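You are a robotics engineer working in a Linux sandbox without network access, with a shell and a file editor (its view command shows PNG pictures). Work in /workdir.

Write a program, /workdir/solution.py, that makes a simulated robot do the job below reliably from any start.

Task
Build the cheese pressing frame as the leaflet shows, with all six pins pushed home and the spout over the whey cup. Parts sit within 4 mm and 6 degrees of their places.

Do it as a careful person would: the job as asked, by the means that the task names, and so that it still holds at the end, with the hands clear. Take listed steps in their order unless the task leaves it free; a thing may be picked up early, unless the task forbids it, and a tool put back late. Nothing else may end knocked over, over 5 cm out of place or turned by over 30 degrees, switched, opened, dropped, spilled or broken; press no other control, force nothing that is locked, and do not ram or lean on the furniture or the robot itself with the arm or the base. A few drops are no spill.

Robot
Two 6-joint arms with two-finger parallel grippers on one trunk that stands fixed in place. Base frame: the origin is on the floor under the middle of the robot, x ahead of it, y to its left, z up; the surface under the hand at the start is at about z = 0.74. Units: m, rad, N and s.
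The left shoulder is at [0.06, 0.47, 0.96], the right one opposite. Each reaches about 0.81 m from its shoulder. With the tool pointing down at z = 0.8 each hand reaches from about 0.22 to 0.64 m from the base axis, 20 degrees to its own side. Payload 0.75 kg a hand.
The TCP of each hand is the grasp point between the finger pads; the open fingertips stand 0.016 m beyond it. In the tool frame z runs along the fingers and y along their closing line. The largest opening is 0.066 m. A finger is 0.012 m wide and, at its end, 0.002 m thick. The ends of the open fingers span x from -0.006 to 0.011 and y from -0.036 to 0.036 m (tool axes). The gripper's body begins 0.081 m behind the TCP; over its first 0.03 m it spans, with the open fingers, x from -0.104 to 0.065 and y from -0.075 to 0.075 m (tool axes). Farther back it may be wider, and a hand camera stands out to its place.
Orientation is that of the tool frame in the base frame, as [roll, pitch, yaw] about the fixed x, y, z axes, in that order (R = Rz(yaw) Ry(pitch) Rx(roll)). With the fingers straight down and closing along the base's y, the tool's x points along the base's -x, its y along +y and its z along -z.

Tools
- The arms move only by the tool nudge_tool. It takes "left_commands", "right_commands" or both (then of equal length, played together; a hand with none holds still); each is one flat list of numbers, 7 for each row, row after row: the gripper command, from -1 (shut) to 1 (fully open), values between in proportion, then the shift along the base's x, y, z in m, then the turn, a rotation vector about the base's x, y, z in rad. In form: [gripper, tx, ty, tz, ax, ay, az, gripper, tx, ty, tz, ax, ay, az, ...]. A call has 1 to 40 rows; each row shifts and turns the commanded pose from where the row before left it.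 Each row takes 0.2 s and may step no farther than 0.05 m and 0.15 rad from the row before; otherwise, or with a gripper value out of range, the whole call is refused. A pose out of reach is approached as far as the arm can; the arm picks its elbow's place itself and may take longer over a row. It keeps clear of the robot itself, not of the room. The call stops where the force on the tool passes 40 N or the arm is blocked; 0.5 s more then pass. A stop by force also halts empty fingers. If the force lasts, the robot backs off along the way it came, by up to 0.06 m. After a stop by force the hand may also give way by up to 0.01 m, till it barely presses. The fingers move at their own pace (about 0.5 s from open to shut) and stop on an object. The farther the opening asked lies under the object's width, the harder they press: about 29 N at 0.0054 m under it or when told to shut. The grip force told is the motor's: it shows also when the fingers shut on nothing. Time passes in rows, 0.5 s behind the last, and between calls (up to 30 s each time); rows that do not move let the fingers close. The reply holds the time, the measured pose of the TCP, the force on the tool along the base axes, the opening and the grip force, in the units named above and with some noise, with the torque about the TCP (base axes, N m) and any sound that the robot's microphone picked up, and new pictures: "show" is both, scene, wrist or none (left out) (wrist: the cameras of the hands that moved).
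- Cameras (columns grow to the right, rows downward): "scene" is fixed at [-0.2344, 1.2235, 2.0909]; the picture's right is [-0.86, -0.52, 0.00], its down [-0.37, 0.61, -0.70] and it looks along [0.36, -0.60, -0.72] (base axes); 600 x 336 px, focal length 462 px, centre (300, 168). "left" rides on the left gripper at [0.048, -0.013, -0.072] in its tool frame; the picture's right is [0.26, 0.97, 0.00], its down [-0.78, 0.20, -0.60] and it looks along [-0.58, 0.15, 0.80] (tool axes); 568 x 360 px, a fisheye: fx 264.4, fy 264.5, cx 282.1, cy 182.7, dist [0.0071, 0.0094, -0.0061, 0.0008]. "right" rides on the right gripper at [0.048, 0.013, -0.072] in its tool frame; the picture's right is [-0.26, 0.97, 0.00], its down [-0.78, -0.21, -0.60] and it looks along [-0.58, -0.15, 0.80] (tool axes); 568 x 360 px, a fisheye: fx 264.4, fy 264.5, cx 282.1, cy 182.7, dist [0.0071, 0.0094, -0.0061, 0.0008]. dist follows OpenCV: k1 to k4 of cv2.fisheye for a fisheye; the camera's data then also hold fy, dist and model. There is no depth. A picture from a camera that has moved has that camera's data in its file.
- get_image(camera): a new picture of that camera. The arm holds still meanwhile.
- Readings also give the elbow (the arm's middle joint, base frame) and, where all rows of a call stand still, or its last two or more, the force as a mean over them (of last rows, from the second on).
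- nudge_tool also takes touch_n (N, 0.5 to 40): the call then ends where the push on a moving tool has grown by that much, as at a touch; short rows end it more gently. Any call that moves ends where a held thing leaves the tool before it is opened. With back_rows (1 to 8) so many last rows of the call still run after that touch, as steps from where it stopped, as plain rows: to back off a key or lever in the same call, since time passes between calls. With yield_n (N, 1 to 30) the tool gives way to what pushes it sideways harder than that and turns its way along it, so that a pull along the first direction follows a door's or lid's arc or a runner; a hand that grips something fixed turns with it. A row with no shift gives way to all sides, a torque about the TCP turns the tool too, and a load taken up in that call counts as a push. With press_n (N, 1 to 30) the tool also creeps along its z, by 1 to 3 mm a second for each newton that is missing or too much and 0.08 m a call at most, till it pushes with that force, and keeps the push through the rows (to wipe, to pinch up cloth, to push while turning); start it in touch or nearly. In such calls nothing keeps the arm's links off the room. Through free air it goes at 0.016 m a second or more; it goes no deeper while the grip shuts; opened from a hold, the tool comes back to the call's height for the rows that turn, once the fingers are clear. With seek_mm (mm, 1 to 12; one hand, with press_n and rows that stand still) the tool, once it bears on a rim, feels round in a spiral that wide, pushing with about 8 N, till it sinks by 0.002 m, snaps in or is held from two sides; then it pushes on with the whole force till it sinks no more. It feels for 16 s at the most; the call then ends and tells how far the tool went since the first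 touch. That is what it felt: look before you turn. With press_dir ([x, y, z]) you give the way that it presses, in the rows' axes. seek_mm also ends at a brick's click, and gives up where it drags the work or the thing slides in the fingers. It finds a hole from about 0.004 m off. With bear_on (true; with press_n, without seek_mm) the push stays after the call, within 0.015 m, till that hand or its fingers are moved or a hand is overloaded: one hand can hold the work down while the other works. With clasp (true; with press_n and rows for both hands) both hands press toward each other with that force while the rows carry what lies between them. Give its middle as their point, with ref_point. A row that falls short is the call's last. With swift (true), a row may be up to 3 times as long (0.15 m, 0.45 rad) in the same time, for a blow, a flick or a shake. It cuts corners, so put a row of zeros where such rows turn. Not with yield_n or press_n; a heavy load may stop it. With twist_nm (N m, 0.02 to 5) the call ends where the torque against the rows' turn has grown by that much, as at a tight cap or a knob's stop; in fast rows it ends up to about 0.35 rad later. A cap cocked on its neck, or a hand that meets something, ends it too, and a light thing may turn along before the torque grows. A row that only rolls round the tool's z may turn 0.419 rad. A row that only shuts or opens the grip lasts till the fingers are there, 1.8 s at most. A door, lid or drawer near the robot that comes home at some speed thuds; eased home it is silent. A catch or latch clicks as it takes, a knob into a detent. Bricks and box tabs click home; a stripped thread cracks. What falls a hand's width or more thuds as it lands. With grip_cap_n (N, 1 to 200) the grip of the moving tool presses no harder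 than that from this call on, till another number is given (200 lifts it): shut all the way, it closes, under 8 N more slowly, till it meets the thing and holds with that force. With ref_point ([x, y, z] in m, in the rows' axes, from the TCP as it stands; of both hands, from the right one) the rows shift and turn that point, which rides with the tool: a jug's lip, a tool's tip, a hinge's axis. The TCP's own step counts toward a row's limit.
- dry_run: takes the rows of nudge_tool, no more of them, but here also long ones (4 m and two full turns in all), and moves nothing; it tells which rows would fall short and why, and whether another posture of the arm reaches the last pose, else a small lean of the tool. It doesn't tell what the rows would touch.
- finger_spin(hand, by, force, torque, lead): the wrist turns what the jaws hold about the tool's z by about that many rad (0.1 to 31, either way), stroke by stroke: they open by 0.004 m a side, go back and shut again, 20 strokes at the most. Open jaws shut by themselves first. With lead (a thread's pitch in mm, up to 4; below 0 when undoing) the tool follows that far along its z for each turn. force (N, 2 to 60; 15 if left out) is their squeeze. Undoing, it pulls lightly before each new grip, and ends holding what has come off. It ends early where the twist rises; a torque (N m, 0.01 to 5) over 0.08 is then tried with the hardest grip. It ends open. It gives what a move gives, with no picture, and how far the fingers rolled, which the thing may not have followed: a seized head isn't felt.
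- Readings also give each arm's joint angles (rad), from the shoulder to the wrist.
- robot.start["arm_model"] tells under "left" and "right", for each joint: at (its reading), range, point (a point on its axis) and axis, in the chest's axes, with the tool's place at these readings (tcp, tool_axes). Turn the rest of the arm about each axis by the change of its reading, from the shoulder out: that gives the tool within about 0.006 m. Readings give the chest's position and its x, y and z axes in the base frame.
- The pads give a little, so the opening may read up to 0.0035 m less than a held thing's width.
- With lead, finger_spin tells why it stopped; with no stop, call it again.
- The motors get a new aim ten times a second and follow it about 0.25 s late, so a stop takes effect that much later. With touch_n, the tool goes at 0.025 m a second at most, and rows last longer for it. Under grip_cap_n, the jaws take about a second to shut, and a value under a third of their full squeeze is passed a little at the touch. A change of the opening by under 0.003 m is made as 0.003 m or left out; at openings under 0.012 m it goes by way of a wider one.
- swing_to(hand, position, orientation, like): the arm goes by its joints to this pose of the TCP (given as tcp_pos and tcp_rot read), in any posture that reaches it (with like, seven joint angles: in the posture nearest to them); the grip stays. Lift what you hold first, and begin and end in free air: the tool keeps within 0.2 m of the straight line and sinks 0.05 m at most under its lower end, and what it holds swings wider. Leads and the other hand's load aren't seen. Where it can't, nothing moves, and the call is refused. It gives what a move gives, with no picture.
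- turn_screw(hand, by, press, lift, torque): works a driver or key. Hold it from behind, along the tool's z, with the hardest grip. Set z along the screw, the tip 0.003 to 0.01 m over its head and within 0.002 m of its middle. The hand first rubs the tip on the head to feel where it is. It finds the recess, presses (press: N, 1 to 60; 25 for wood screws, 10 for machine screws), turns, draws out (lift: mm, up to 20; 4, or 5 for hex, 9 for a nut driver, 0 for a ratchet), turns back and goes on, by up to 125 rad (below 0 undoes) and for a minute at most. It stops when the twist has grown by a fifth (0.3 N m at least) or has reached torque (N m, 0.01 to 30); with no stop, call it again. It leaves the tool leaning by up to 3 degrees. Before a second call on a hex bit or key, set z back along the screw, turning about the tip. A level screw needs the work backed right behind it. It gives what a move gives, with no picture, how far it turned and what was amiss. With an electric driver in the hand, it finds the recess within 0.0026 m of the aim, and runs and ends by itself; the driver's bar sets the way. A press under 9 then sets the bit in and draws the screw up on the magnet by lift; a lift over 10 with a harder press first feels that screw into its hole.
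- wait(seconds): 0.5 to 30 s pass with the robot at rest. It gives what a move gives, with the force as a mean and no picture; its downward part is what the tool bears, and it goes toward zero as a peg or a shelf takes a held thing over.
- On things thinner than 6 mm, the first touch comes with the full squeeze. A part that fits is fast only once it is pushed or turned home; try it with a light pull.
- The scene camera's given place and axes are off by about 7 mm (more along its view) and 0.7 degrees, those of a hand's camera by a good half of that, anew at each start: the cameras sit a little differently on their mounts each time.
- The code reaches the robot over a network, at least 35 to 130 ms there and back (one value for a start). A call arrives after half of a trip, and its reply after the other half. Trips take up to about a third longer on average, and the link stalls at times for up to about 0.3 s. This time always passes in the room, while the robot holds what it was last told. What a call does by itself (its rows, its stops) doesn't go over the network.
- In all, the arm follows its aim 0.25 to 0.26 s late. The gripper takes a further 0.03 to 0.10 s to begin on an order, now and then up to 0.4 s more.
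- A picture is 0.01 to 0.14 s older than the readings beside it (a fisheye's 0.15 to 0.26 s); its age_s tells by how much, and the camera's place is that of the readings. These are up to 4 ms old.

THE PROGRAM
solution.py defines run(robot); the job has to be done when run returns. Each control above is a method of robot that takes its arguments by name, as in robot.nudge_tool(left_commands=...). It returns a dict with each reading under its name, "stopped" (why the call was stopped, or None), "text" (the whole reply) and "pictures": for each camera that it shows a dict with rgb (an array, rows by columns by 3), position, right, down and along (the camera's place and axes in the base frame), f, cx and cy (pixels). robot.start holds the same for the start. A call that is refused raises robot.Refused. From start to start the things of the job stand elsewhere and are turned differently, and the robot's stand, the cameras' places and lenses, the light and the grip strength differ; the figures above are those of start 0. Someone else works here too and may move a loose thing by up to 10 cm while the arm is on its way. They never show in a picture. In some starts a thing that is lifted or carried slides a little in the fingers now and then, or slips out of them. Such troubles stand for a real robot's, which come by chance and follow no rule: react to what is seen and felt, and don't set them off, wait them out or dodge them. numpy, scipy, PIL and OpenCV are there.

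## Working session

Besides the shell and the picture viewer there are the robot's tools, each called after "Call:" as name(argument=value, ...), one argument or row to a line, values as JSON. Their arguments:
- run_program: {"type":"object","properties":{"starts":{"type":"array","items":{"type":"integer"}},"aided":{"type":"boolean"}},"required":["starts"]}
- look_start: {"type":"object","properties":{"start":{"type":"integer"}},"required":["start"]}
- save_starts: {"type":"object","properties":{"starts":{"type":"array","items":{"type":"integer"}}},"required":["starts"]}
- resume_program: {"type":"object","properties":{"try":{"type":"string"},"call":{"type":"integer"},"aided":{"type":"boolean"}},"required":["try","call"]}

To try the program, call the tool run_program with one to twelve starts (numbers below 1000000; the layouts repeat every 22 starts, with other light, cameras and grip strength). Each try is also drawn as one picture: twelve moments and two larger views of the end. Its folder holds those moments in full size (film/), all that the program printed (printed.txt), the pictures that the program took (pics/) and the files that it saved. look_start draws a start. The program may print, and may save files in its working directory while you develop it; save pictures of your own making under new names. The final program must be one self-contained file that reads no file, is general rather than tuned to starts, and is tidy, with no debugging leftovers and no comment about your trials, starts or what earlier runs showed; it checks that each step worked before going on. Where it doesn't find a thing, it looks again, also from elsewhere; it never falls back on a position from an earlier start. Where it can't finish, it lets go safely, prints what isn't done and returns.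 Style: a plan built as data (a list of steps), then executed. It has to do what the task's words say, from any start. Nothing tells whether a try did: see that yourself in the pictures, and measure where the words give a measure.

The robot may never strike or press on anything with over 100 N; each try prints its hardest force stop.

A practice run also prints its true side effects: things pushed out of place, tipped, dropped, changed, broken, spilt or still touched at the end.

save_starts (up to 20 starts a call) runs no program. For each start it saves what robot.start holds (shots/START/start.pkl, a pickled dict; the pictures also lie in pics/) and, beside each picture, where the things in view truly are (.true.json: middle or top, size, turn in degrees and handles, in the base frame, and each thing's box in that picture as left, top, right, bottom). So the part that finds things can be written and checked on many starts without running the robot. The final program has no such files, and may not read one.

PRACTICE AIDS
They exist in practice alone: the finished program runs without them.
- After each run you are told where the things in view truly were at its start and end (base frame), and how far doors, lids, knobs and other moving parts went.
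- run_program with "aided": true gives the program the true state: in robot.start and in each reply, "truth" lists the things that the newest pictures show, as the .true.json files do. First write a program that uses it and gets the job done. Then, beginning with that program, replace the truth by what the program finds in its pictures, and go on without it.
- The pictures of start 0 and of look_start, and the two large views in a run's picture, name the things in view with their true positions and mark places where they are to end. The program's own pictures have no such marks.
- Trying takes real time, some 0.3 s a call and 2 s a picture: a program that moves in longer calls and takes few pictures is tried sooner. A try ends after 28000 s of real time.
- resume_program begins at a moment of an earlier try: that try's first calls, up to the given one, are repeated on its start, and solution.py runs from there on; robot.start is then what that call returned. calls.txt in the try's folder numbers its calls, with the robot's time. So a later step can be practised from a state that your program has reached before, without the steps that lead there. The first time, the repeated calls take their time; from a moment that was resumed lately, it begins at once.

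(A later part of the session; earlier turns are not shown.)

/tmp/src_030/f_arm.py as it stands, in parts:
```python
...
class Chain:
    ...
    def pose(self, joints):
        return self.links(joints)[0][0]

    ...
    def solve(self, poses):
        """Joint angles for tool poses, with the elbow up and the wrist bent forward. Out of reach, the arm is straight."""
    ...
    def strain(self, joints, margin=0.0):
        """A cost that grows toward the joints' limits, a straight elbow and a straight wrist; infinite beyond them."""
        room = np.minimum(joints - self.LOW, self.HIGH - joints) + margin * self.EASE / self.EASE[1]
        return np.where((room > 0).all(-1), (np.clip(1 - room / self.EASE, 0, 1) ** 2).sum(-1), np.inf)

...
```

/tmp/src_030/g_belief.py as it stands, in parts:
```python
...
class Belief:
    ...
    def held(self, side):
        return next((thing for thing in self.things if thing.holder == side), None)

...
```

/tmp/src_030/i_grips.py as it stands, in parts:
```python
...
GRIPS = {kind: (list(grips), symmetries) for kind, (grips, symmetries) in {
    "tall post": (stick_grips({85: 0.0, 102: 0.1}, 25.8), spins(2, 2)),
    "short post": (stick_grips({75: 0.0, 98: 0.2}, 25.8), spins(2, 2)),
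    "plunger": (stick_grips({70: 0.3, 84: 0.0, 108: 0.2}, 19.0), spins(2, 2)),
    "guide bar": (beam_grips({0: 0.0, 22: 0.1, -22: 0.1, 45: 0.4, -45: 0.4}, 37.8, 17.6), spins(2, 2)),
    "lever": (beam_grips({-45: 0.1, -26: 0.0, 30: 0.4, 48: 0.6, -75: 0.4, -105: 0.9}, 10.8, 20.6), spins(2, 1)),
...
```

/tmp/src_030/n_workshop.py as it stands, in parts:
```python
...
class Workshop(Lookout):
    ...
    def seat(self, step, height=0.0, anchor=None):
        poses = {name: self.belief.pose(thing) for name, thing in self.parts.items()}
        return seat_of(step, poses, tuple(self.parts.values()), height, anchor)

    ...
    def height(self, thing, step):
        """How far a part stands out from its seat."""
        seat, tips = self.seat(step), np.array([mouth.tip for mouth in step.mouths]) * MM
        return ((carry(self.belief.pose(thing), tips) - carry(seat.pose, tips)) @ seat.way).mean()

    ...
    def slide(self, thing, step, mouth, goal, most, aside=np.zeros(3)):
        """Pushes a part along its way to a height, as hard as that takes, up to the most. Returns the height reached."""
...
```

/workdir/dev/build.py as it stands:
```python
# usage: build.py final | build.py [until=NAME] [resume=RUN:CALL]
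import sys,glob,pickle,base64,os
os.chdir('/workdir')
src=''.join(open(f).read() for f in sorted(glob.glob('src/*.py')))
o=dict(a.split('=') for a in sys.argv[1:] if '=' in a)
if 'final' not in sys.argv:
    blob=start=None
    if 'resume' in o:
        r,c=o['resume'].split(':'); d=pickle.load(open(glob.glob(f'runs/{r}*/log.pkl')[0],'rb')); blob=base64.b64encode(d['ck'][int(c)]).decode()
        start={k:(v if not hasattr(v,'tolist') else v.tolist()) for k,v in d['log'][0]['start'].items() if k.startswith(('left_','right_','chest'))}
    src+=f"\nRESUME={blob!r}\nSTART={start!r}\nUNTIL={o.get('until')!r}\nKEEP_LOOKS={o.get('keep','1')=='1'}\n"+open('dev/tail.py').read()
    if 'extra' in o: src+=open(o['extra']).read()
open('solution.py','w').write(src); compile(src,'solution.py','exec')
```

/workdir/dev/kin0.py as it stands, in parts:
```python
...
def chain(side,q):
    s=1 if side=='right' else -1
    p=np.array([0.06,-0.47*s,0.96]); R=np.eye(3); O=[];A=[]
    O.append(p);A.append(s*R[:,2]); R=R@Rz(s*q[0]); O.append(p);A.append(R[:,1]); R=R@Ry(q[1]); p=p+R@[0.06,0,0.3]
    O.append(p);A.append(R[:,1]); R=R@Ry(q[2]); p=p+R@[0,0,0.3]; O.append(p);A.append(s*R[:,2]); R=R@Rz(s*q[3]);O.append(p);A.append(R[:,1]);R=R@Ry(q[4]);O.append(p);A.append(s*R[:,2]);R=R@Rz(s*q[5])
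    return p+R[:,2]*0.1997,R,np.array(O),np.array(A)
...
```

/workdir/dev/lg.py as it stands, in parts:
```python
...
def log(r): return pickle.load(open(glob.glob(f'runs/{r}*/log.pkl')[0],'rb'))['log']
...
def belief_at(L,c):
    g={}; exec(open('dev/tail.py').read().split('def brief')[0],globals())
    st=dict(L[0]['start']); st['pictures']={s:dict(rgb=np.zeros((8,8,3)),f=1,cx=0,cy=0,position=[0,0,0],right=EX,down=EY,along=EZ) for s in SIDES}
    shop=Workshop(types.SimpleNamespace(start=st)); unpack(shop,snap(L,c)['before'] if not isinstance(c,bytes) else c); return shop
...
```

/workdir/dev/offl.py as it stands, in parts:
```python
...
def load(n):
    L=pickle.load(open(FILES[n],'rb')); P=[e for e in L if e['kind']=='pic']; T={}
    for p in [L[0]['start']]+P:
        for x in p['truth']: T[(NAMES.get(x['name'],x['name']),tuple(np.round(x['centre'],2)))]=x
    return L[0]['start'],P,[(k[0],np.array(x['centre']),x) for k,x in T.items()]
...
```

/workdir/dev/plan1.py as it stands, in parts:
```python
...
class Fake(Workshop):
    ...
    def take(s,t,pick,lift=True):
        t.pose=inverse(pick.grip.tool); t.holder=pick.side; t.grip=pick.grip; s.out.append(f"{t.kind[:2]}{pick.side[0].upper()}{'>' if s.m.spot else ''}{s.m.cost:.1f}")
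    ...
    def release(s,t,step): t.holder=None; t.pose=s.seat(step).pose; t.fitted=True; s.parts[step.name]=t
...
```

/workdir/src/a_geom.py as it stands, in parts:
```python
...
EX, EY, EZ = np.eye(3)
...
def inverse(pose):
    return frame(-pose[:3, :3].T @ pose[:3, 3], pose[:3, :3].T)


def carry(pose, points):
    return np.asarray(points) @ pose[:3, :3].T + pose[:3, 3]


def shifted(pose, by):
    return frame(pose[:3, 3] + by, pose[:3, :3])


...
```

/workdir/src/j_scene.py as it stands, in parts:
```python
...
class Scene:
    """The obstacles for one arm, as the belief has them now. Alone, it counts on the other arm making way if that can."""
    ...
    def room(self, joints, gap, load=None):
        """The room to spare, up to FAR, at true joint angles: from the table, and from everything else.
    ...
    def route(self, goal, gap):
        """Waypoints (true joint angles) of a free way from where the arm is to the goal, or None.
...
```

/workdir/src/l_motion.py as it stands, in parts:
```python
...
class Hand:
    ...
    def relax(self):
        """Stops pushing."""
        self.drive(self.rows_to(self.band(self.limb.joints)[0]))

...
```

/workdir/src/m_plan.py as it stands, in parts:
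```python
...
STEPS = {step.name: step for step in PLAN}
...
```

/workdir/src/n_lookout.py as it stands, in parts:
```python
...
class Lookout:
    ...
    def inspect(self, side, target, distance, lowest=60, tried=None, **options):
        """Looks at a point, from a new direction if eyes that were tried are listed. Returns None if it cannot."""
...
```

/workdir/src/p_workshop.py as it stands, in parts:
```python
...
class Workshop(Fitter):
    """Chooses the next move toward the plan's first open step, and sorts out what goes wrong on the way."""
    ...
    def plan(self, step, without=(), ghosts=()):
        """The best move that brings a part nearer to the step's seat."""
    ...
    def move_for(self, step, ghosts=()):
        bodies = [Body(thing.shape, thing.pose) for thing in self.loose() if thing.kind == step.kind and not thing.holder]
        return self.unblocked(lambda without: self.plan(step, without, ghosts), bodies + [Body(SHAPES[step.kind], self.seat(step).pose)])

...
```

View /workdir/v/a.png

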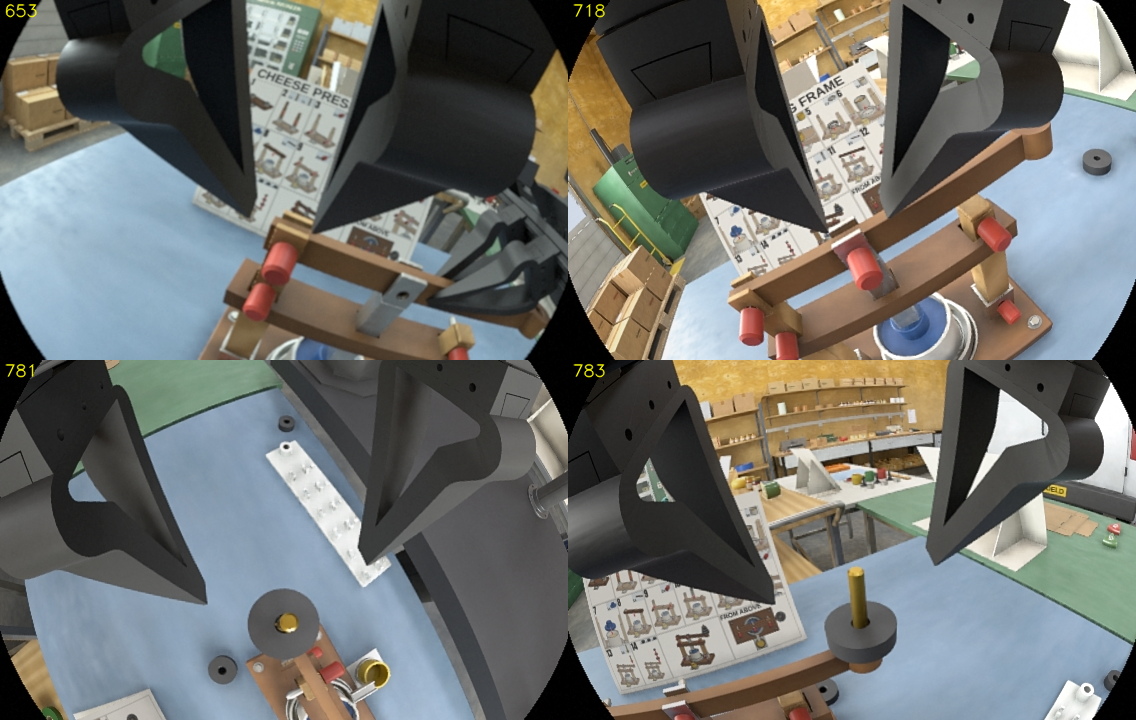

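```bash
cd /workdir && cat > dev/x6.py <<'EOF'

def work(self):
    def tell(tag, side, thing):
        r = self.robot.get_image(camera=side); c = carry(self.belief.pose(thing), [0.009, 0, 0])
        T = [x for x in r.get('truth', []) if x['name'] == 'knobbed pin']; x = min(T, key=lambda x: np.linalg.norm(np.array(x['centre']) - c))
        P = [np.array(y['centre']) * 1e3 for y in r['truth'] if y['name'] == 'tall post']
        print(tag, np.array(x['centre']) * 1e3, 'post', *P, 'h', round(self.height(thing, step) * 1e3, 1), [l for l in r['text'].split('\n') if 'sound' in l or 'click' in l], {k: v for k, v in x.items() if k in ('size',)})
    for name in ('left socket pin', 'pivot pin'):
        step = STEPS[name]; thing = self.parts.pop(name); thing.fitted = False
        move = self.plan(step); self.take(thing, move.pick, False); side = thing.holder; hand = self.hands[side]; seat = self.seat(step)
        thing.pose = thing.pose @ max(GRIPS['pin'][1], key=lambda turned: np.sum((self.belief.pose(thing) @ turned * seat.pose)[:3, :3]))
        tell(name + ' gripped', side, thing)
        for most in (4, 8, 16, 25):
            self.slide(thing, step, step.mouths[0], -0.012, most); tell(f'  {most} N', side, thing)
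        hand.relax(); tell('  relaxed', side, thing)
        self.release(thing, step); tell('  released', side, thing)
        self.inspect(side, carry(thing.pose, [0, 0, 0]), 0.15, 75); tell('  above', side, thing)
Workshop.work = work
EOF
python - <<'EOF'
import pickle; print(list(pickle.load(open('/workdir/runs/034_start33/log.pkl','rb'))['ck']))
EOF
python dev/build.py resume=034:845 extra=dev/x6.py
```

```text
[529, 552, 567, 568, 569, 570, 571, 572, 573, 574, 575, 576, 585, 617, 657, 682, 718, 747, 783, 815, 845, 847]
```

Call:
resume_program(
  try="034_start33",
  call=845,
  aided=true,
)

```text
start 33: the program ran to its end; ended at 1721 s after 35 calls; force stops 1, the hardest at 43 N; side effects: wj pin5 is still touched; wj tall post is still touched; picture: runs/035_start33/film.png
truly, at the start (base frame, m): tall post middle [0.583, 0.375, 0.753], turned 78.0 degrees; short post middle [0.522, 0.37, 0.753], turned 90.0 degrees; spouted dish middle [0.561, -0.198, 0.754], turned 6.0 degrees; baby cheese mould middle [0.681, -0.279, 0.77], turned 107.0 degrees; blue follower middle [0.376, -0.14, 0.755], turned -164.0 degrees; guide bar middle [0.451, 0.373, 0.749], turned -88.0 degrees; forked plunger middle [0.315, 0.296, 0.75], turned -127.0 degrees; press lever middle [0.557, 0.125, 0.751], turned -67.0 degrees; weight peg middle [0.447, -0.447, 0.78], turned -175.0 degrees; knobbed pin middle [0.424, 0.178, 0.748], turned -96.0 degrees; knobbed pin middle [0.274, 0.023, 0.748], turned -134.0 degrees; knobbed pin middle [0.343, -0.018, 0.748], turned -149.0 degrees; knobbed pin middle [0.26, -0.405, 0.75], turned 32.0 degrees; knobbed pin middle [0.267, -0.343, 0.756], turned -104.0 degrees; knobbed pin middle [0.389, -0.362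, 0.748], turned -123.0 degrees; large iron weight middle [0.497, -0.327, 0.748], turned -112.0 degrees
truly, at the end (base frame, m): tall post middle [0.431, 0.133, 0.859], turned 90.0 degrees; short post middle [0.43, -0.036, 0.838], turned 90.0 degrees; spouted dish middle [0.413, 0.052, 0.775], turned -94.0 degrees; baby cheese mould middle [0.43, 0.052, 0.794], turned 132.0 degrees; blue follower middle [0.431, 0.053, 0.821], turned 83.0 degrees; guide bar middle [0.43, 0.049, 0.885], turned -90.0 degrees; forked plunger middle [0.43, 0.048, 0.895], turned 90.0 degrees; press lever middle [0.428, 0.012, 0.937], turned -91.0 degrees; knobbed pin middle [0.426, 0.13, 0.942], turned -90.0 degrees; knobbed pin middle [0.426, -0.037, 0.902], turned -92.0 degrees; knobbed pin middle [0.427, 0.132, 0.902], turned -92.0 degrees; knobbed pin middle [0.42, -0.035, 0.782], turned -89.0 degrees; knobbed pin middle [0.427, 0.046, 0.939], turned -87.0 degrees; knobbed pin middle [0.422, 0.134, 0.782], turned -89.0 degrees; large iron weight middle [0.426, -0.107, 0.955], turned -104.0 degrees; middling iron weight middle [0.427, -0.108, 0.971], turned -110.0 degrees
left socket pin gripped [419. 135. 783.] post [430. 133. 859.] h 5.3 [] {'size': [0.016, 0.062, 0.016]}
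  4 N [422. 134. 782.] post [429. 133. 859.] h 1.3 [] {'size': [0.016, 0.062, 0.016]}
  8 N [422. 134. 782.] post [428. 133. 859.] h 0.7 [] {'size': [0.016, 0.062, 0.016]}
  16 N [423. 135. 783.] post [431. 133. 859.] h -4.3 [] {'size': [0.016, 0.062, 0.016]}
e(self, rows, ways); e.update(q1=self.limb.joints.copy(), centre1=self.bias + e['aim'] - self.aim, bias=self.bias.copy(), call=STATE['calls']); LOG.append(e)
    ~~~~~~^^^^^^^^^^^^^^^^^^
  File "solution.py", line 1899, in drive
    raise Setback(f"the {self.side} arm was stopped: {stopped}")
<run_path>.Setback: the left arm was stopped: stopped in row 3 (left hand): the force on the tool passed its limit at 43 N (the readings are from after the stop); the commanded pose is now the measured one

calls 880 pics 7 real 186 s, in calls 168 s;
```

```bash
cd /workdir && cat dev/core.py; sed -n 1,19p dev/lg.py; sed -i 's/for most in (4, 8, 16, 25)/for most in (4, 7)/' dev/x6.py && python dev/build.py resume=034:845 extra=dev/x6.py
```

```text
# loads the source files into one namespace
import glob,sys,os
sys.path.insert(0,'/workdir/dev')
for _f in sorted(glob.glob('/workdir/src/*.py')):
    exec(compile(open(_f).read(),_f,'exec'),globals())
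import pickle,json,time
DBG=[]
globals().setdefault("DEBUG",lambda *a:DBG.append(a))
from camu import pics,sheet
np.set_printoptions(precision=4, suppress=True, linewidth=170)
def tcp_of(r,side):
    a=r[side+'_tcp_rot']; return frame(r[side+'_tcp_pos'],rz(a[2])@ry(a[1])@rx(a[0]))
def draw(view,bodies,screens=(),scale=2,crop=None,gamma=1,flip=True):
    im=cv2.resize((255*(view.rgb/255)**gamma).astype(np.uint8),None,fx=scale,fy=scale,interpolation=cv2.INTER_CUBIC)
    for k,b in enumerate(bodies):
        _,_,px=visible(view,b,screens)
        for u,v in (px+0.5)*scale-0.5:
            cv2.circle(im,(int(u*16),int(v*16)),12,[(0,255,0),(255,0,255),(0,255,255)][k%3],-1,cv2.LINE_AA,4)
    if crop is not None:
        x,y,w,h=[int(c*scale) for c in crop]; x=int(np.clip(x,0,im.shape[1]-w)); y=int(np.clip(y,0,im.shape[0]-h)); im=im[y:y+h,x:x+w]
    return im[::-1,::-1] if flip else im
from core import *
import glob,zlib,types
os.chdir('/workdir')
def log(r): return pickle.load(open(glob.glob(f'runs/{r}*/log.pkl')[0],'rb'))['log']
def pic(L,c):
    p=dict(next(e for e in L if e['kind']=='get_image' and e['call']==c)['pic']); p['rgb']=cv2.imdecode(p['rgb'],1); return p
def snap(L,c): return next(e for e in L if e['kind']=='snap' and e['call']==c)
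def overlay(L,c,scale=1,crop=None,lines=True,focus=None,size=(240,180),gamma=0.85):
    s=snap(L,c); v=View(pic(L,c)); v.pose=s['camera']
    B=[Body(SHAPES[k],p) for k,p,r,h in s['things']]; H=[Body(finger_shape(g),t) for t,g in s['tools'].values()]
    if focus is not None:
        k,p,*_=next((t for t in s['things'] if t[3]),None) if focus[0]=='held' else min((t for t in s['things'] if t[0]==focus[0]),key=lambda t:np.linalg.norm(t[1][:3,3]-v.pose[:3,3]))
        px=v.project(carry(p,np.array(focus[1])*MM)); crop=(px[0]-size[0]/2,px[1]-size[1]/2,*size)
    return np.ascontiguousarray(draw(v,B+H if lines else [],B+H,scale=scale,crop=crop,gamma=gamma))
def belief_at(L,c):
    g={}; exec(open('dev/tail.py').read().split('def brief')[0],globals())
    st=dict(L[0]['start']); st['pictures']={s:dict(rgb=np.zeros((8,8,3)),f=1,cx=0,cy=0,position=[0,0,0],right=EX,down=EY,along=EZ) for s in SIDES}
    shop=Workshop(types.SimpleNamespace(start=st)); unpack(shop,snap(L,c)['before'] if not isinstance(c,bytes) else c); return shop
if __name__=='__main__':
```

Call:
resume_program(
  try="034_start33",
  call=845,
  aided=true,
)

```text
start 33: the program ran to its end; ended at 1780 s after 67 calls; force stops 0; side effects: none; picture: runs/036_start33/film.png
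truly, at the start (base frame, m): tall post middle [0.583, 0.375, 0.753], turned 78.0 degrees; short post middle [0.522, 0.37, 0.753], turned 90.0 degrees; spouted dish middle [0.561, -0.198, 0.754], turned 6.0 degrees; baby cheese mould middle [0.681, -0.279, 0.77], turned 107.0 degrees; blue follower middle [0.376, -0.14, 0.755], turned -164.0 degrees; guide bar middle [0.451, 0.373, 0.749], turned -88.0 degrees; forked plunger middle [0.315, 0.296, 0.75], turned -127.0 degrees; press lever middle [0.557, 0.125, 0.751], turned -67.0 degrees; weight peg middle [0.447, -0.447, 0.78], turned -175.0 degrees; knobbed pin middle [0.424, 0.178, 0.748], turned -96.0 degrees; knobbed pin middle [0.274, 0.023, 0.748], turned -134.0 degrees; knobbed pin middle [0.343, -0.018, 0.748], turned -149.0 degrees; knobbed pin middle [0.26, -0.405, 0.75], turned 32.0 degrees; knobbed pin middle [0.267, -0.343, 0.756], turned -104.0 degrees; knobbed pin middle [0.389, -0.362, 0.748], turned -123.0 degrees; large iron weight middle [0.497, -0.327, 0.748], turned -112.0 degrees
truly, at the end (base frame, m): tall post middle [0.43, 0.133, 0.859], turned 90.0 degrees; short post middle [0.43, -0.036, 0.838], turned 90.0 degrees; spouted dish middle [0.413, 0.052, 0.775], turned -94.0 degrees; baby cheese mould middle [0.43, 0.052, 0.794], turned 132.0 degrees; blue follower middle [0.431, 0.053, 0.821], turned 84.0 degrees; guide bar middle [0.43, 0.048, 0.885], turned -90.0 degrees; forked plunger middle [0.431, 0.048, 0.895], turned 90.0 degrees; press lever middle [0.43, 0.011, 0.937], turned -90.0 degrees; knobbed pin middle [0.429, 0.13, 0.943], turned -90.0 degrees; knobbed pin middle [0.426, -0.037, 0.902], turned -92.0 degrees; knobbed pin middle [0.427, 0.132, 0.903], turned -92.0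 degrees; knobbed pin middle [0.42, -0.035, 0.782], turned -89.0 degrees; knobbed pin middle [0.428, 0.045, 0.939], turned -86.0 degrees; knobbed pin middle [0.422, 0.135, 0.783], turned -88.0 degrees; large iron weight middle [0.43, -0.108, 0.953], turned -104.0 degrees; middling iron weight middle [0.43, -0.109, 0.969], turned -109.0 degrees
left socket pin gripped [419. 135. 783.] post [430. 133. 859.] h 5.2 [] {'size': [0.016, 0.062, 0.016]}
  4 N [422. 134. 782.] post [429. 133. 859.] h 0.9 [] {'size': [0.016, 0.062, 0.016]}
  7 N [422. 134. 782.] post [428. 133. 859.] h 1.0 [] {'size': [0.016, 0.062, 0.016]}
  relaxed [422. 134. 782.] post [428. 133. 859.] h 1.2 [] {'size': [0.016, 0.062, 0.016]}
  released [422. 135. 783.] post [430. 133. 859.] h 0.6 [] {'size': [0.016, 0.062, 0.016]}
  above [422. 135. 783.] post [430. 133. 859.] h 0.6 [] {'size': [0.016, 0.062, 0.016]}
pivot pin gripped [425. 131. 942.] post [430. 133. 859.] h 4.7 [] {'size': [0.016, 0.062, 0.016]}
  4 N [431. 131. 942.] post [433. 133. 859.] h -1.5 [] {'size': [0.016, 0.062, 0.016]}
  7 N [434. 130. 942.] post [433. 133. 859.] h -4.8 [] {'size': [0.016, 0.062, 0.016]}
  relaxed [433. 130. 942.] post [432. 133. 859.] h -3.8 [] {'size': [0.016, 0.062, 0.016]}
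  released [429. 130. 943.] post [430. 133. 859.] h 0.0 [] {'size': [0.016, 0.062, 0.016]}
  above [429. 130. 943.] post [430. 133. 859.] h 0.3 [] {'size': [0.016, 0.062, 0.016]}
calls 912 pics 22 real 314 s, in calls 286 s;
```

```bash
cd /workdir && cat >> dev/lg.py <<'EOF'
def shop_at(r,c):
    d=pickle.load(open(glob.glob(f'runs/{r}*/log.pkl')[0],'rb')); return belief_at(d['log'],d['ck'][c])
EOF
cat > /tmp/r.py <<'EOF'
import sys; sys.path.insert(0,'/workdir/dev')
from lg import *
np.set_printoptions(precision=3)
s=shop_at('034',567); b=s.belief; t=b.held('left'); l=b.limbs['left']
t0=time.time(); m=s.move_for(STEPS['lever']); print(m.cost,m.spot.pose[:3,3],time.time()-t0)
goal=l.chain.solve(shifted(m.spot.pose,0.025*EZ)@inverse(t.pose))[0]; sc=Scene(b,'left'); q=l.joints+l.offsets
print(q,goal,sc.room(np.array([q,goal]),l.gap,(t.kind,t.pose)))
for k,x in enumerate(np.linspace(q,goal,12)): print(l.chain.pose(x)[:3,3],np.array(sc.room(x[None],l.gap,(t.kind,t.pose))).ravel()*1e3)
for k in range(3):
    t0=time.time(); r=sc.route(goal,l.gap); print(None if r is None else len(r),time.time()-t0)
for z in (0.05,0.1,0.15,0.2,0.25,0.3):
    for e in (q,goal):
        x=l.chain.solve(shifted(l.chain.pose(e),z*EZ)); print(z,x[0],l.chain.strain(x),np.array(sc.room(x,l.gap,(t.kind,t.pose))).ravel()*1e3,end=' | ')
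    print()
EOF
OMP_NUM_THREADS=1 python /tmp/r.py
```

```text
Traceback (most recent call last):
  File "/tmp/r.py", line 5, in <module>
    t0=time.time(); m=s.move_for(STEPS['lever']); print(m.cost,m.spot.pose[:3,3],time.time()-t0)
                                                               ^^^^^^^^^^^
AttributeError: 'NoneType' object has no attribute 'pose'
```

```bash
cd /workdir; ls; wc -l src/*.py
```

```text
dev
pics
runs
shots
solution.py
src
start0
v
   130 src/a_geom.py
   156 src/b_shape.py
    40 src/c_hand.py
   234 src/d_view.py
   163 src/e_parts.py
    62 src/f_arm.py
   255 src/g_belief.py
   309 src/h_finder.py
   101 src/i_grips.py
   156 src/j_scene.py
   247 src/k_planner.py
   184 src/l_motion.py
    76 src/m_plan.py
   110 src/n_lookout.py
   248 src/o_fitter.py
   184 src/p_workshop.py
  2655 total
```

```bash
cd /workdir; cat src/m_plan.py src/o_fitter.py
```

```text
# ---------------------------------------------------------------- the leaflet's steps

@dataclass
class Mouth:
    """An opening of a mate and the point of the part that goes into it, each in its own frame, and how deep (all in mm)."""
    mate: str
    at: tuple
    tip: tuple
    depth: float


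@dataclass
class Step:
    """Fits a kind of part, from then on known by its name, into one or two mouths (the outer one first).

    A part that would tip is held in its seat until the later step that is named has been done.
    """
    name: str
    kind: str
    mouths: tuple
    way: tuple = (0, 0, 1)
    until: str = None


def seat_step(kind, *mouths, until=None):
    return Step(kind, kind, mouths, until=until)


def pin_step(name, *holes):
    """Each hole is given by its part and its place on that part's near face."""
    return Step(name, "pin", tuple(Mouth(mate, at, (40, 0, 0), 40 - at[0] + holes[0][1][0]) for mate, at in holes), (-1, 0, 0))


FOOT = (0, 0, 0)
PLAN = [
    seat_step("short post", Mouth("base", (0, -85, 56), FOOT, 36)),
    seat_step("tall post", Mouth("base", (0, 85, 56), FOOT, 36)),
    pin_step("right socket pin", ("base", (-16.5, -85, 42))),
    pin_step("left socket pin", ("base", (-16.5, 85, 42))),
    seat_step("cup", Mouth("base", (-96.7, 0, 9), FOOT, 6)),
    seat_step("dish", Mouth("base", (0, 0, 26), FOOT, 6)),
    seat_step("mould", Mouth("dish", (0, 0, 8.2), FOOT, 4.2)),
    seat_step("follower", Mouth("mould", (0, 0, 59.9), FOOT, 18)),
    seat_step("guide bar", Mouth("tall post", (0, 0, 194.6), (0, 85, 0.2), 79.8), Mouth("short post", (0, 0, 154.8), (0, -85, 0.2), 40)),
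    pin_step("right bar pin", ("short post", (-10.6, 0, 142.2))),
    pin_step("left bar pin", ("tall post", (-10.6, 0, 142.2))),
    seat_step("plunger", Mouth("guide bar", (0, 0, 17.6), FOOT, 56.3)),
    seat_step("lever", Mouth("plunger", (0, 0, 118.8), FOOT, 24.8), Mouth("tall post", (0, 0, 194.6), (0, 85, 0), 24.8), until="pivot pin"),
    pin_step("pivot pin", ("tall post", (-10.6, 0, 180.6)), ("lever", (-5.4, 85, 10.8))),
    pin_step("plunger pin", ("plunger", (-9.7, 0, 104)), ("lever", (-5.4, 0, 10.8))),
    seat_step("peg", Mouth("lever", (0, -150.2, 20.6), FOOT, 15.2)),
    seat_step("large weight", Mouth("peg", (0, 0, 80.5), FOOT, 61.5)),
    seat_step("middling weight", Mouth("peg", (0, 0, 80.5), FOOT, 45.5)),
    seat_step("small weight", Mouth("peg", (0, 0, 80.5), FOOT, 29.5)),
]
STEPS = {step.name: step for step in PLAN}


def seat_of(step, poses, mates=(), height=0.0, anchor=None):
    """The berth of a step's part, given the poses of the parts before it by name.

    With a height it is that far out of its seat, and with an anchor exactly in line with that mouth.
    """
    rotation = poses[step.mouths[0].mate if len(step.mouths) == 1 else "base"][:3, :3]
    way, ends = np.array(step.way, float), []
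    for mouth in step.mouths:
        inside = mouth.depth * MM - height
        ends.append(carry(poses[mouth.mate], np.array(mouth.at) * MM - way * max(inside, 0)) + rotation @ way * max(-inside, 0))
    ends, tips = np.array(ends), np.array([mouth.tip for mouth in step.mouths]) * MM
    if (tips != tips[0]).any():
        rotation = turn(np.cross(unit(rotation @ (tips[1] - tips[0])), unit(ends[1] - ends[0]))) @ rotation
    origins = ends - tips @ rotation.T
    origin = origins[[anchor is None or mouth.tip == anchor.tip for mouth in step.mouths]].mean(0)
    return Berth(frame(origin, rotation), rotation @ way, step.mouths[0].depth * MM, mates)


# ---------------------------------------------------------------- handling parts

class Fitter(Lookout):
    """The skills that take a part, set it down and fit it."""

    SQUEEZE = {"cup": 14}

    def __init__(self, robot):
        super().__init__(robot)
        self.parts = {}     # what is in its place, by name

    def poses(self):
        """Where each part is, or will be once it is fitted."""
        poses = {name: self.belief.pose(thing) for name, thing in self.parts.items()}
        for step in PLAN:
            if step.name not in poses:
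                poses[step.name] = seat_of(step, poses).pose
        return poses

    def seat(self, step, height=0.0, anchor=None):
        return seat_of(step, self.poses(), tuple(self.parts.values()), height, anchor)

    def sight(self, side, thing):
        """Looks at a loose thing, which has to be about where it was thought to be."""
        before = thing.pose
        self.belief.loosen(thing, spread([0.7 * MM, 0.7 * MM, 0.2 * MM], [0.2 * DEG, 0.2 * DEG, 1 * DEG]))
        shown = self.look(side).get(thing)
        moved = farthest(thing.shape, before, thing.pose)
        if shown is False or moved > 8 * MM:
            thing.lost = shown is False and (thing.lost or moved < 2 * MM)
            raise Setback(f"the {thing.kind} is not where it was")
        return shown

    def holding(self, thing):
        gap = self.belief.limbs[thing.holder].gap
        return max(thing.grip.width - 4.5 * MM, 1 * MM) < gap < thing.grip.width + (7 if thing.grip.makeshift else 3) * MM

    def check_grip(self, thing):
        if not self.holding(thing):
            raise Setback(f"the jaws stand at {self.belief.limbs[thing.holder].gap / MM:.1f} mm on the {thing.kind}")

    def take(self, thing, pick, lift=True):
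        belief, hand, grip = self.belief, self.use(pick.side), pick.grip

        def grasp():
            return thing.pose @ pick.symmetry @ grip.tool

        hand.travel_to(backed(grasp(), BACK_OFF))
        roomy = Scene(belief, hand.side).room(hand.limb.joints + hand.limb.offsets, MAX_GAP)[1] > 3 * MM
        if roomy and hand.opening < MAX_GAP:
            hand.jaws(MAX_GAP)
        shown = self.sight(hand.side, thing)
        hand.jaws(pick.gap)
        hand.glide(backed(grasp(), 22 * MM))
        if not (self.sight(hand.side, thing) or shown):
            thing.lost = True
            raise Setback(f"the {thing.kind} does not show")
        hand.glide(backed(grasp(), 12 * MM))
        for back in (5 * MM, 0):
            goal = backed(grasp(), back)
            hand.steer(goal, carry(goal, grip.pad), goal[:3, 2])
        hand.jaws(0.0, grip_cap_n=self.SQUEEZE.get(thing.kind, 200))
        hand.jaws(0.0)
        thing.pose = thing.pose @ pick.symmetry
        belief.attach(thing, hand.side, grip)
        if not self.holding(thing):
            self.let_go(thing, KINDS[thing.kind].doubt(4 * MM), pick.gap)
            raise Setback(f"the jaws have not caught the {thing.kind}")
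        if lift:
            hand.glide(shifted(hand.limb.tool(), STAND_OFF * EZ))
            self.check_grip(thing)
        self.watch(thing)

    def watch(self, thing, slip=1.0):
        """Looks how a part sits in the fingers now."""
        tool = self.belief.limbs[thing.holder].tool()
        back = leverage(carry(tool, thing.grip.pad), self.belief.pose(thing)[:3, 3])
        sliding = back @ spread(np.array([1, 0.15, 1]) * MM, np.array([0.3, 2, 0.3]) * DEG, tool[:3, :3]) @ back.T
        self.belief.loosen(thing, slip ** 2 * sliding)
        return self.look(thing.holder, slacks={thing: 36 * sliding}).get(thing)

    def tool_for(self, thing, pose):
        return pose @ inverse(thing.pose)

    def bring(self, thing, berth):
        """Carries a held part to where it stands off from a berth."""
        hand = self.use(thing.holder)
        for _ in range(3):
            grip = replace(thing.grip, tool=inverse(thing.pose))
            hold = holds(Scene(self.belief, hand.side, alone=True), thing.kind, berth, [grip], False).get(grip)
            if hold is None:
                raise Setback(f"the {thing.kind} cannot be placed as it is held")
            before = thing.pose = thing.pose @ inverse(hold.symmetry)
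            hand.travel_to(self.tool_for(thing, shifted(berth.pose, (berth.depth + STAND_OFF) * berth.way)))
            self.check_grip(thing)
            self.watch(thing, 2.0)
            if farthest(thing.shape, before, thing.pose) < 6 * MM:
                return

    def let_go(self, thing, cov, opening=None):
        hand = self.hands[thing.holder]
        self.belief.detach(thing, cov)
        hand.jaws(opening or opening_for(thing.grip.width))
        hand.glide(backed(hand.limb.tool(), BACK_OFF))
        return hand

    def put(self, thing, spot):
        """Sets a held part down on the table."""
        hand = self.hands[thing.holder]
        self.bring(thing, spot)
        hand.glide(self.tool_for(thing, shifted(spot.pose, 7 * MM * EZ)))
        lowest = carry(self.belief.pose(thing), thing.shape.skeleton)[:, 2].min()
        hand.push(shifted(hand.limb.tool(), (TABLE - lowest) * EZ), -0.7 * EZ)
        hand.relax()
        self.let_go(thing, KINDS[thing.kind].doubt(2 * MM) + spread(1 * MM, 1 * DEG))
        self.look(hand.side)

    def height(self, thing, step):
        """How far a part stands out from its seat."""
        seat, tips = self.seat(step), np.array([mouth.tip for mouth in step.mouths]) * MM
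        return ((carry(self.belief.pose(thing), tips) - carry(seat.pose, tips)) @ seat.way).mean()

    def line_up(self, thing, step, mouth, height, aside=np.zeros(3)):
        """The tool's pose that holds a part in line with a mouth at a height, and where its tip is then."""
        pose = shifted(self.seat(step, height, mouth).pose, aside)
        return self.tool_for(thing, pose), carry(pose, np.array(mouth.tip) * MM)

    def slide(self, thing, step, mouth, goal, most, aside=np.zeros(3)):
        """Pushes a part along its way to a height, as hard as that takes, up to the most. Returns the height reached."""
        hand, way, pin = self.hands[thing.holder], self.seat(step).way, thing.kind == "pin"
        height, force, easy = self.height(thing, step), 0.4, True
        for _ in range(30):
            stage = height - np.clip((height + 1 * MM) * easy, 1.5 * MM, (8 if pin else 16) * MM)
            stage = goal if stage < goal + 2 * MM * easy else stage
            if stage < 0:
                force = max(force, 4 if pin else 1.5)
            hand.push(self.line_up(thing, step, mouth, stage, aside)[0], -force * way)
            before, height = height, self.height(thing, step)
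            stuck = height > before - 0.7 * MM
            if stage == goal and height < goal + 2.5 * MM or stuck and force >= most:
                break
            easy = not stuck and height < stage + 2.5 * MM
            force = np.clip(1.6 * force + 1 if stuck else force + (height - stage) / hand.give(way), 0.4, most)
        return height

    def enter(self, thing, step, mouth):
        """Lines a part up with a mouth and starts it in. Where it meets the rim, it tries a little to each side."""
        hand, depth, way, pin = self.hands[thing.holder], mouth.depth * MM, self.seat(step).way, thing.kind == "pin"
        over, inside = depth + 3 * MM, max(depth - (15 if pin else 8) * MM, -1 * MM)
        enough, (first, second) = min(inside + 4 * MM, (depth + inside) / 2), across(way)
        for attempt, aside in enumerate(np.array([0 * way, 0 * way, first, -first, second, -second]) * (1.6 if pin else 0.9) * MM):
            ready = self.line_up(thing, step, mouth, over, aside)[0]
            run_up = hand.run_up(ready, 12 * MM * way) if mouth is step.mouths[0] else 10 * MM * way
            hand.glide(shifted(ready, run_up), 4 * MM)
            self.watch(thing, 1.0 if attempt else 0.5)
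            self.steady()
            hand.close_in(*self.line_up(thing, step, mouth, over, aside), way, (0.45, 0.55, 1), (0.9 if pin else 0.65) * MM)
            height = self.slide(thing, step, mouth, inside, 4 if pin else 2.5, aside)
            if height > enough and attempt and depth > 10 * MM and not pin:
                hand.relax()
                hand.seek(-way, 8)
                height = self.height(thing, step)
            if height < enough:
                return
            hand.relax()
            self.unsettle()
        hand.glide(shifted(hand.limb.tool(), (step.mouths[0].depth * MM + STAND_OFF - height) * way))
        thing.grip = replace(thing.grip, makeshift=True)
        raise Setback(f"the {thing.kind} does not go in")

    def steady(self):
        """Keeps a part that is still held in its seat in line with its inner mouth."""
        for step in PLAN:
            thing = self.parts.get(step.name)
            if thing and thing.holder:
                self.hands[thing.holder].close_in(*self.line_up(thing, step, step.mouths[-1], 0.3 * MM), EX, (), 0.8 * MM)

    def unsettle(self):
        """The parts have some play in their seats, and may have shifted at a touch."""
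        for part in self.parts.values():
            if part.kind != "base":
                self.belief.loosen(part, spread([0.3 * MM, 0.3 * MM, 0.1 * MM], 0.5 * DEG))

    def engaged(self, thing, step):
        """Whether a part is well inside its outer mouth."""
        height, mouth = self.height(thing, step), step.mouths[0]
        tip = np.array(mouth.tip) * MM
        aside = carry(self.belief.pose(thing), tip) - carry(self.seat(step, height).pose, tip)
        return -8 * MM < height < (mouth.depth - 6) * MM and mouth.depth > 10 and np.linalg.norm(aside) < 5 * MM

    def fit(self, thing, step):
        """Brings a held part into its seat. A pin is pushed until it goes no farther."""
        hand, seat = self.hands[thing.holder], self.seat(step)
        stays = step.until and step.until not in self.parts and leaves_room(hand.side, thing.grip)
        if self.engaged(thing, step):
            thing.pose = thing.pose @ max(GRIPS[thing.kind][1], key=lambda turned: np.sum((self.belief.pose(thing) @ turned * seat.pose)[:3, :3]))
        else:
            self.bring(thing, seat)
        home, most = (-9 * MM, 8) if thing.kind == "pin" else (2 * MM, 2.5) if stays else (-1 * MM, 7)
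        for mouth, following in zip(step.mouths, step.mouths[1:] + (None,)):
            if self.height(thing, step) > mouth.depth * MM - 3 * MM:
                self.enter(thing, step, mouth)
            goal = (following.depth + 20) * MM if following else home
            if self.height(thing, step) > goal + 2.5 * MM:
                self.slide(thing, step, mouth, goal, most)
        if stays:
            self.parts[step.name] = thing
            self.watch(thing)
            self.steady()
        else:
            self.release(thing, step)

    def release(self, thing, step):
        """Lets go of a part in its seat, and sees whether it stays there."""
        self.parts.pop(step.name, None)
        self.hands[thing.holder].relax()
        height = max(self.height(thing, step), 0) * (thing.kind == "pin")
        hand = self.let_go(thing, np.zeros((6, 6)))
        self.unsettle()
        thing.fitted = True
        if not self.review(hand, thing, step, height):
            thing.fitted = False
            raise Setback(f"the {thing.kind} is not in its place")
        self.parts[step.name] = thing

    def flaw(self, thing, step):
        """How far a part is from its seat, as a share of what will do."""
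        seat, centre = self.seat(step).pose, thing.shape.ball[0]
        angle = turn_of(thing.pose[:3, :3] @ seat[:3, :3].T)
        if len(GRIPS[thing.kind][1]) > 2:
            angle = np.cross(angle, seat[:3, 0 if thing.kind == "pin" else 2])
        most = (4 * MM, 6 * DEG) if thing.kind == "pin" else (3.5 * MM, 4 * DEG)
        return max(np.linalg.norm(carry(thing.pose, centre) - carry(seat, centre)) / most[0], np.linalg.norm(angle) / most[1])

    def review(self, hand, thing, step, height=0.0):
        """Looks at a part that should now be in its seat, or stand out from it by about a height. Tells if it is seated."""
        seat, tried = self.seat(step, height), []
        axes, centre = np.column_stack([*across(seat.way), seat.way]), carry(seat.pose, thing.shape.ball[0])
        self.belief.tie(thing, self.parts[step.mouths[0].mate], seat.pose, spread(np.array([0.6, 0.6, 2]) * MM, 1.5 * DEG, axes))
        slacks = {thing: spread(np.array([2, 2, 8]) * MM, 4 * DEG, axes)}
        shown = self.look(hand.side, slacks=slacks).get(thing)
        for _ in range(2):
            if not shown or 1 < self.flaw(thing, step) < 2:
                shown = (self.inspect(hand.side, centre, 0.17 + thing.shape.ball[1], 35, tried, slacks=slacks) or {}).get(thing) or shown
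        thing.lost = shown is False
        return not thing.lost and self.flaw(thing, step) < 1
```

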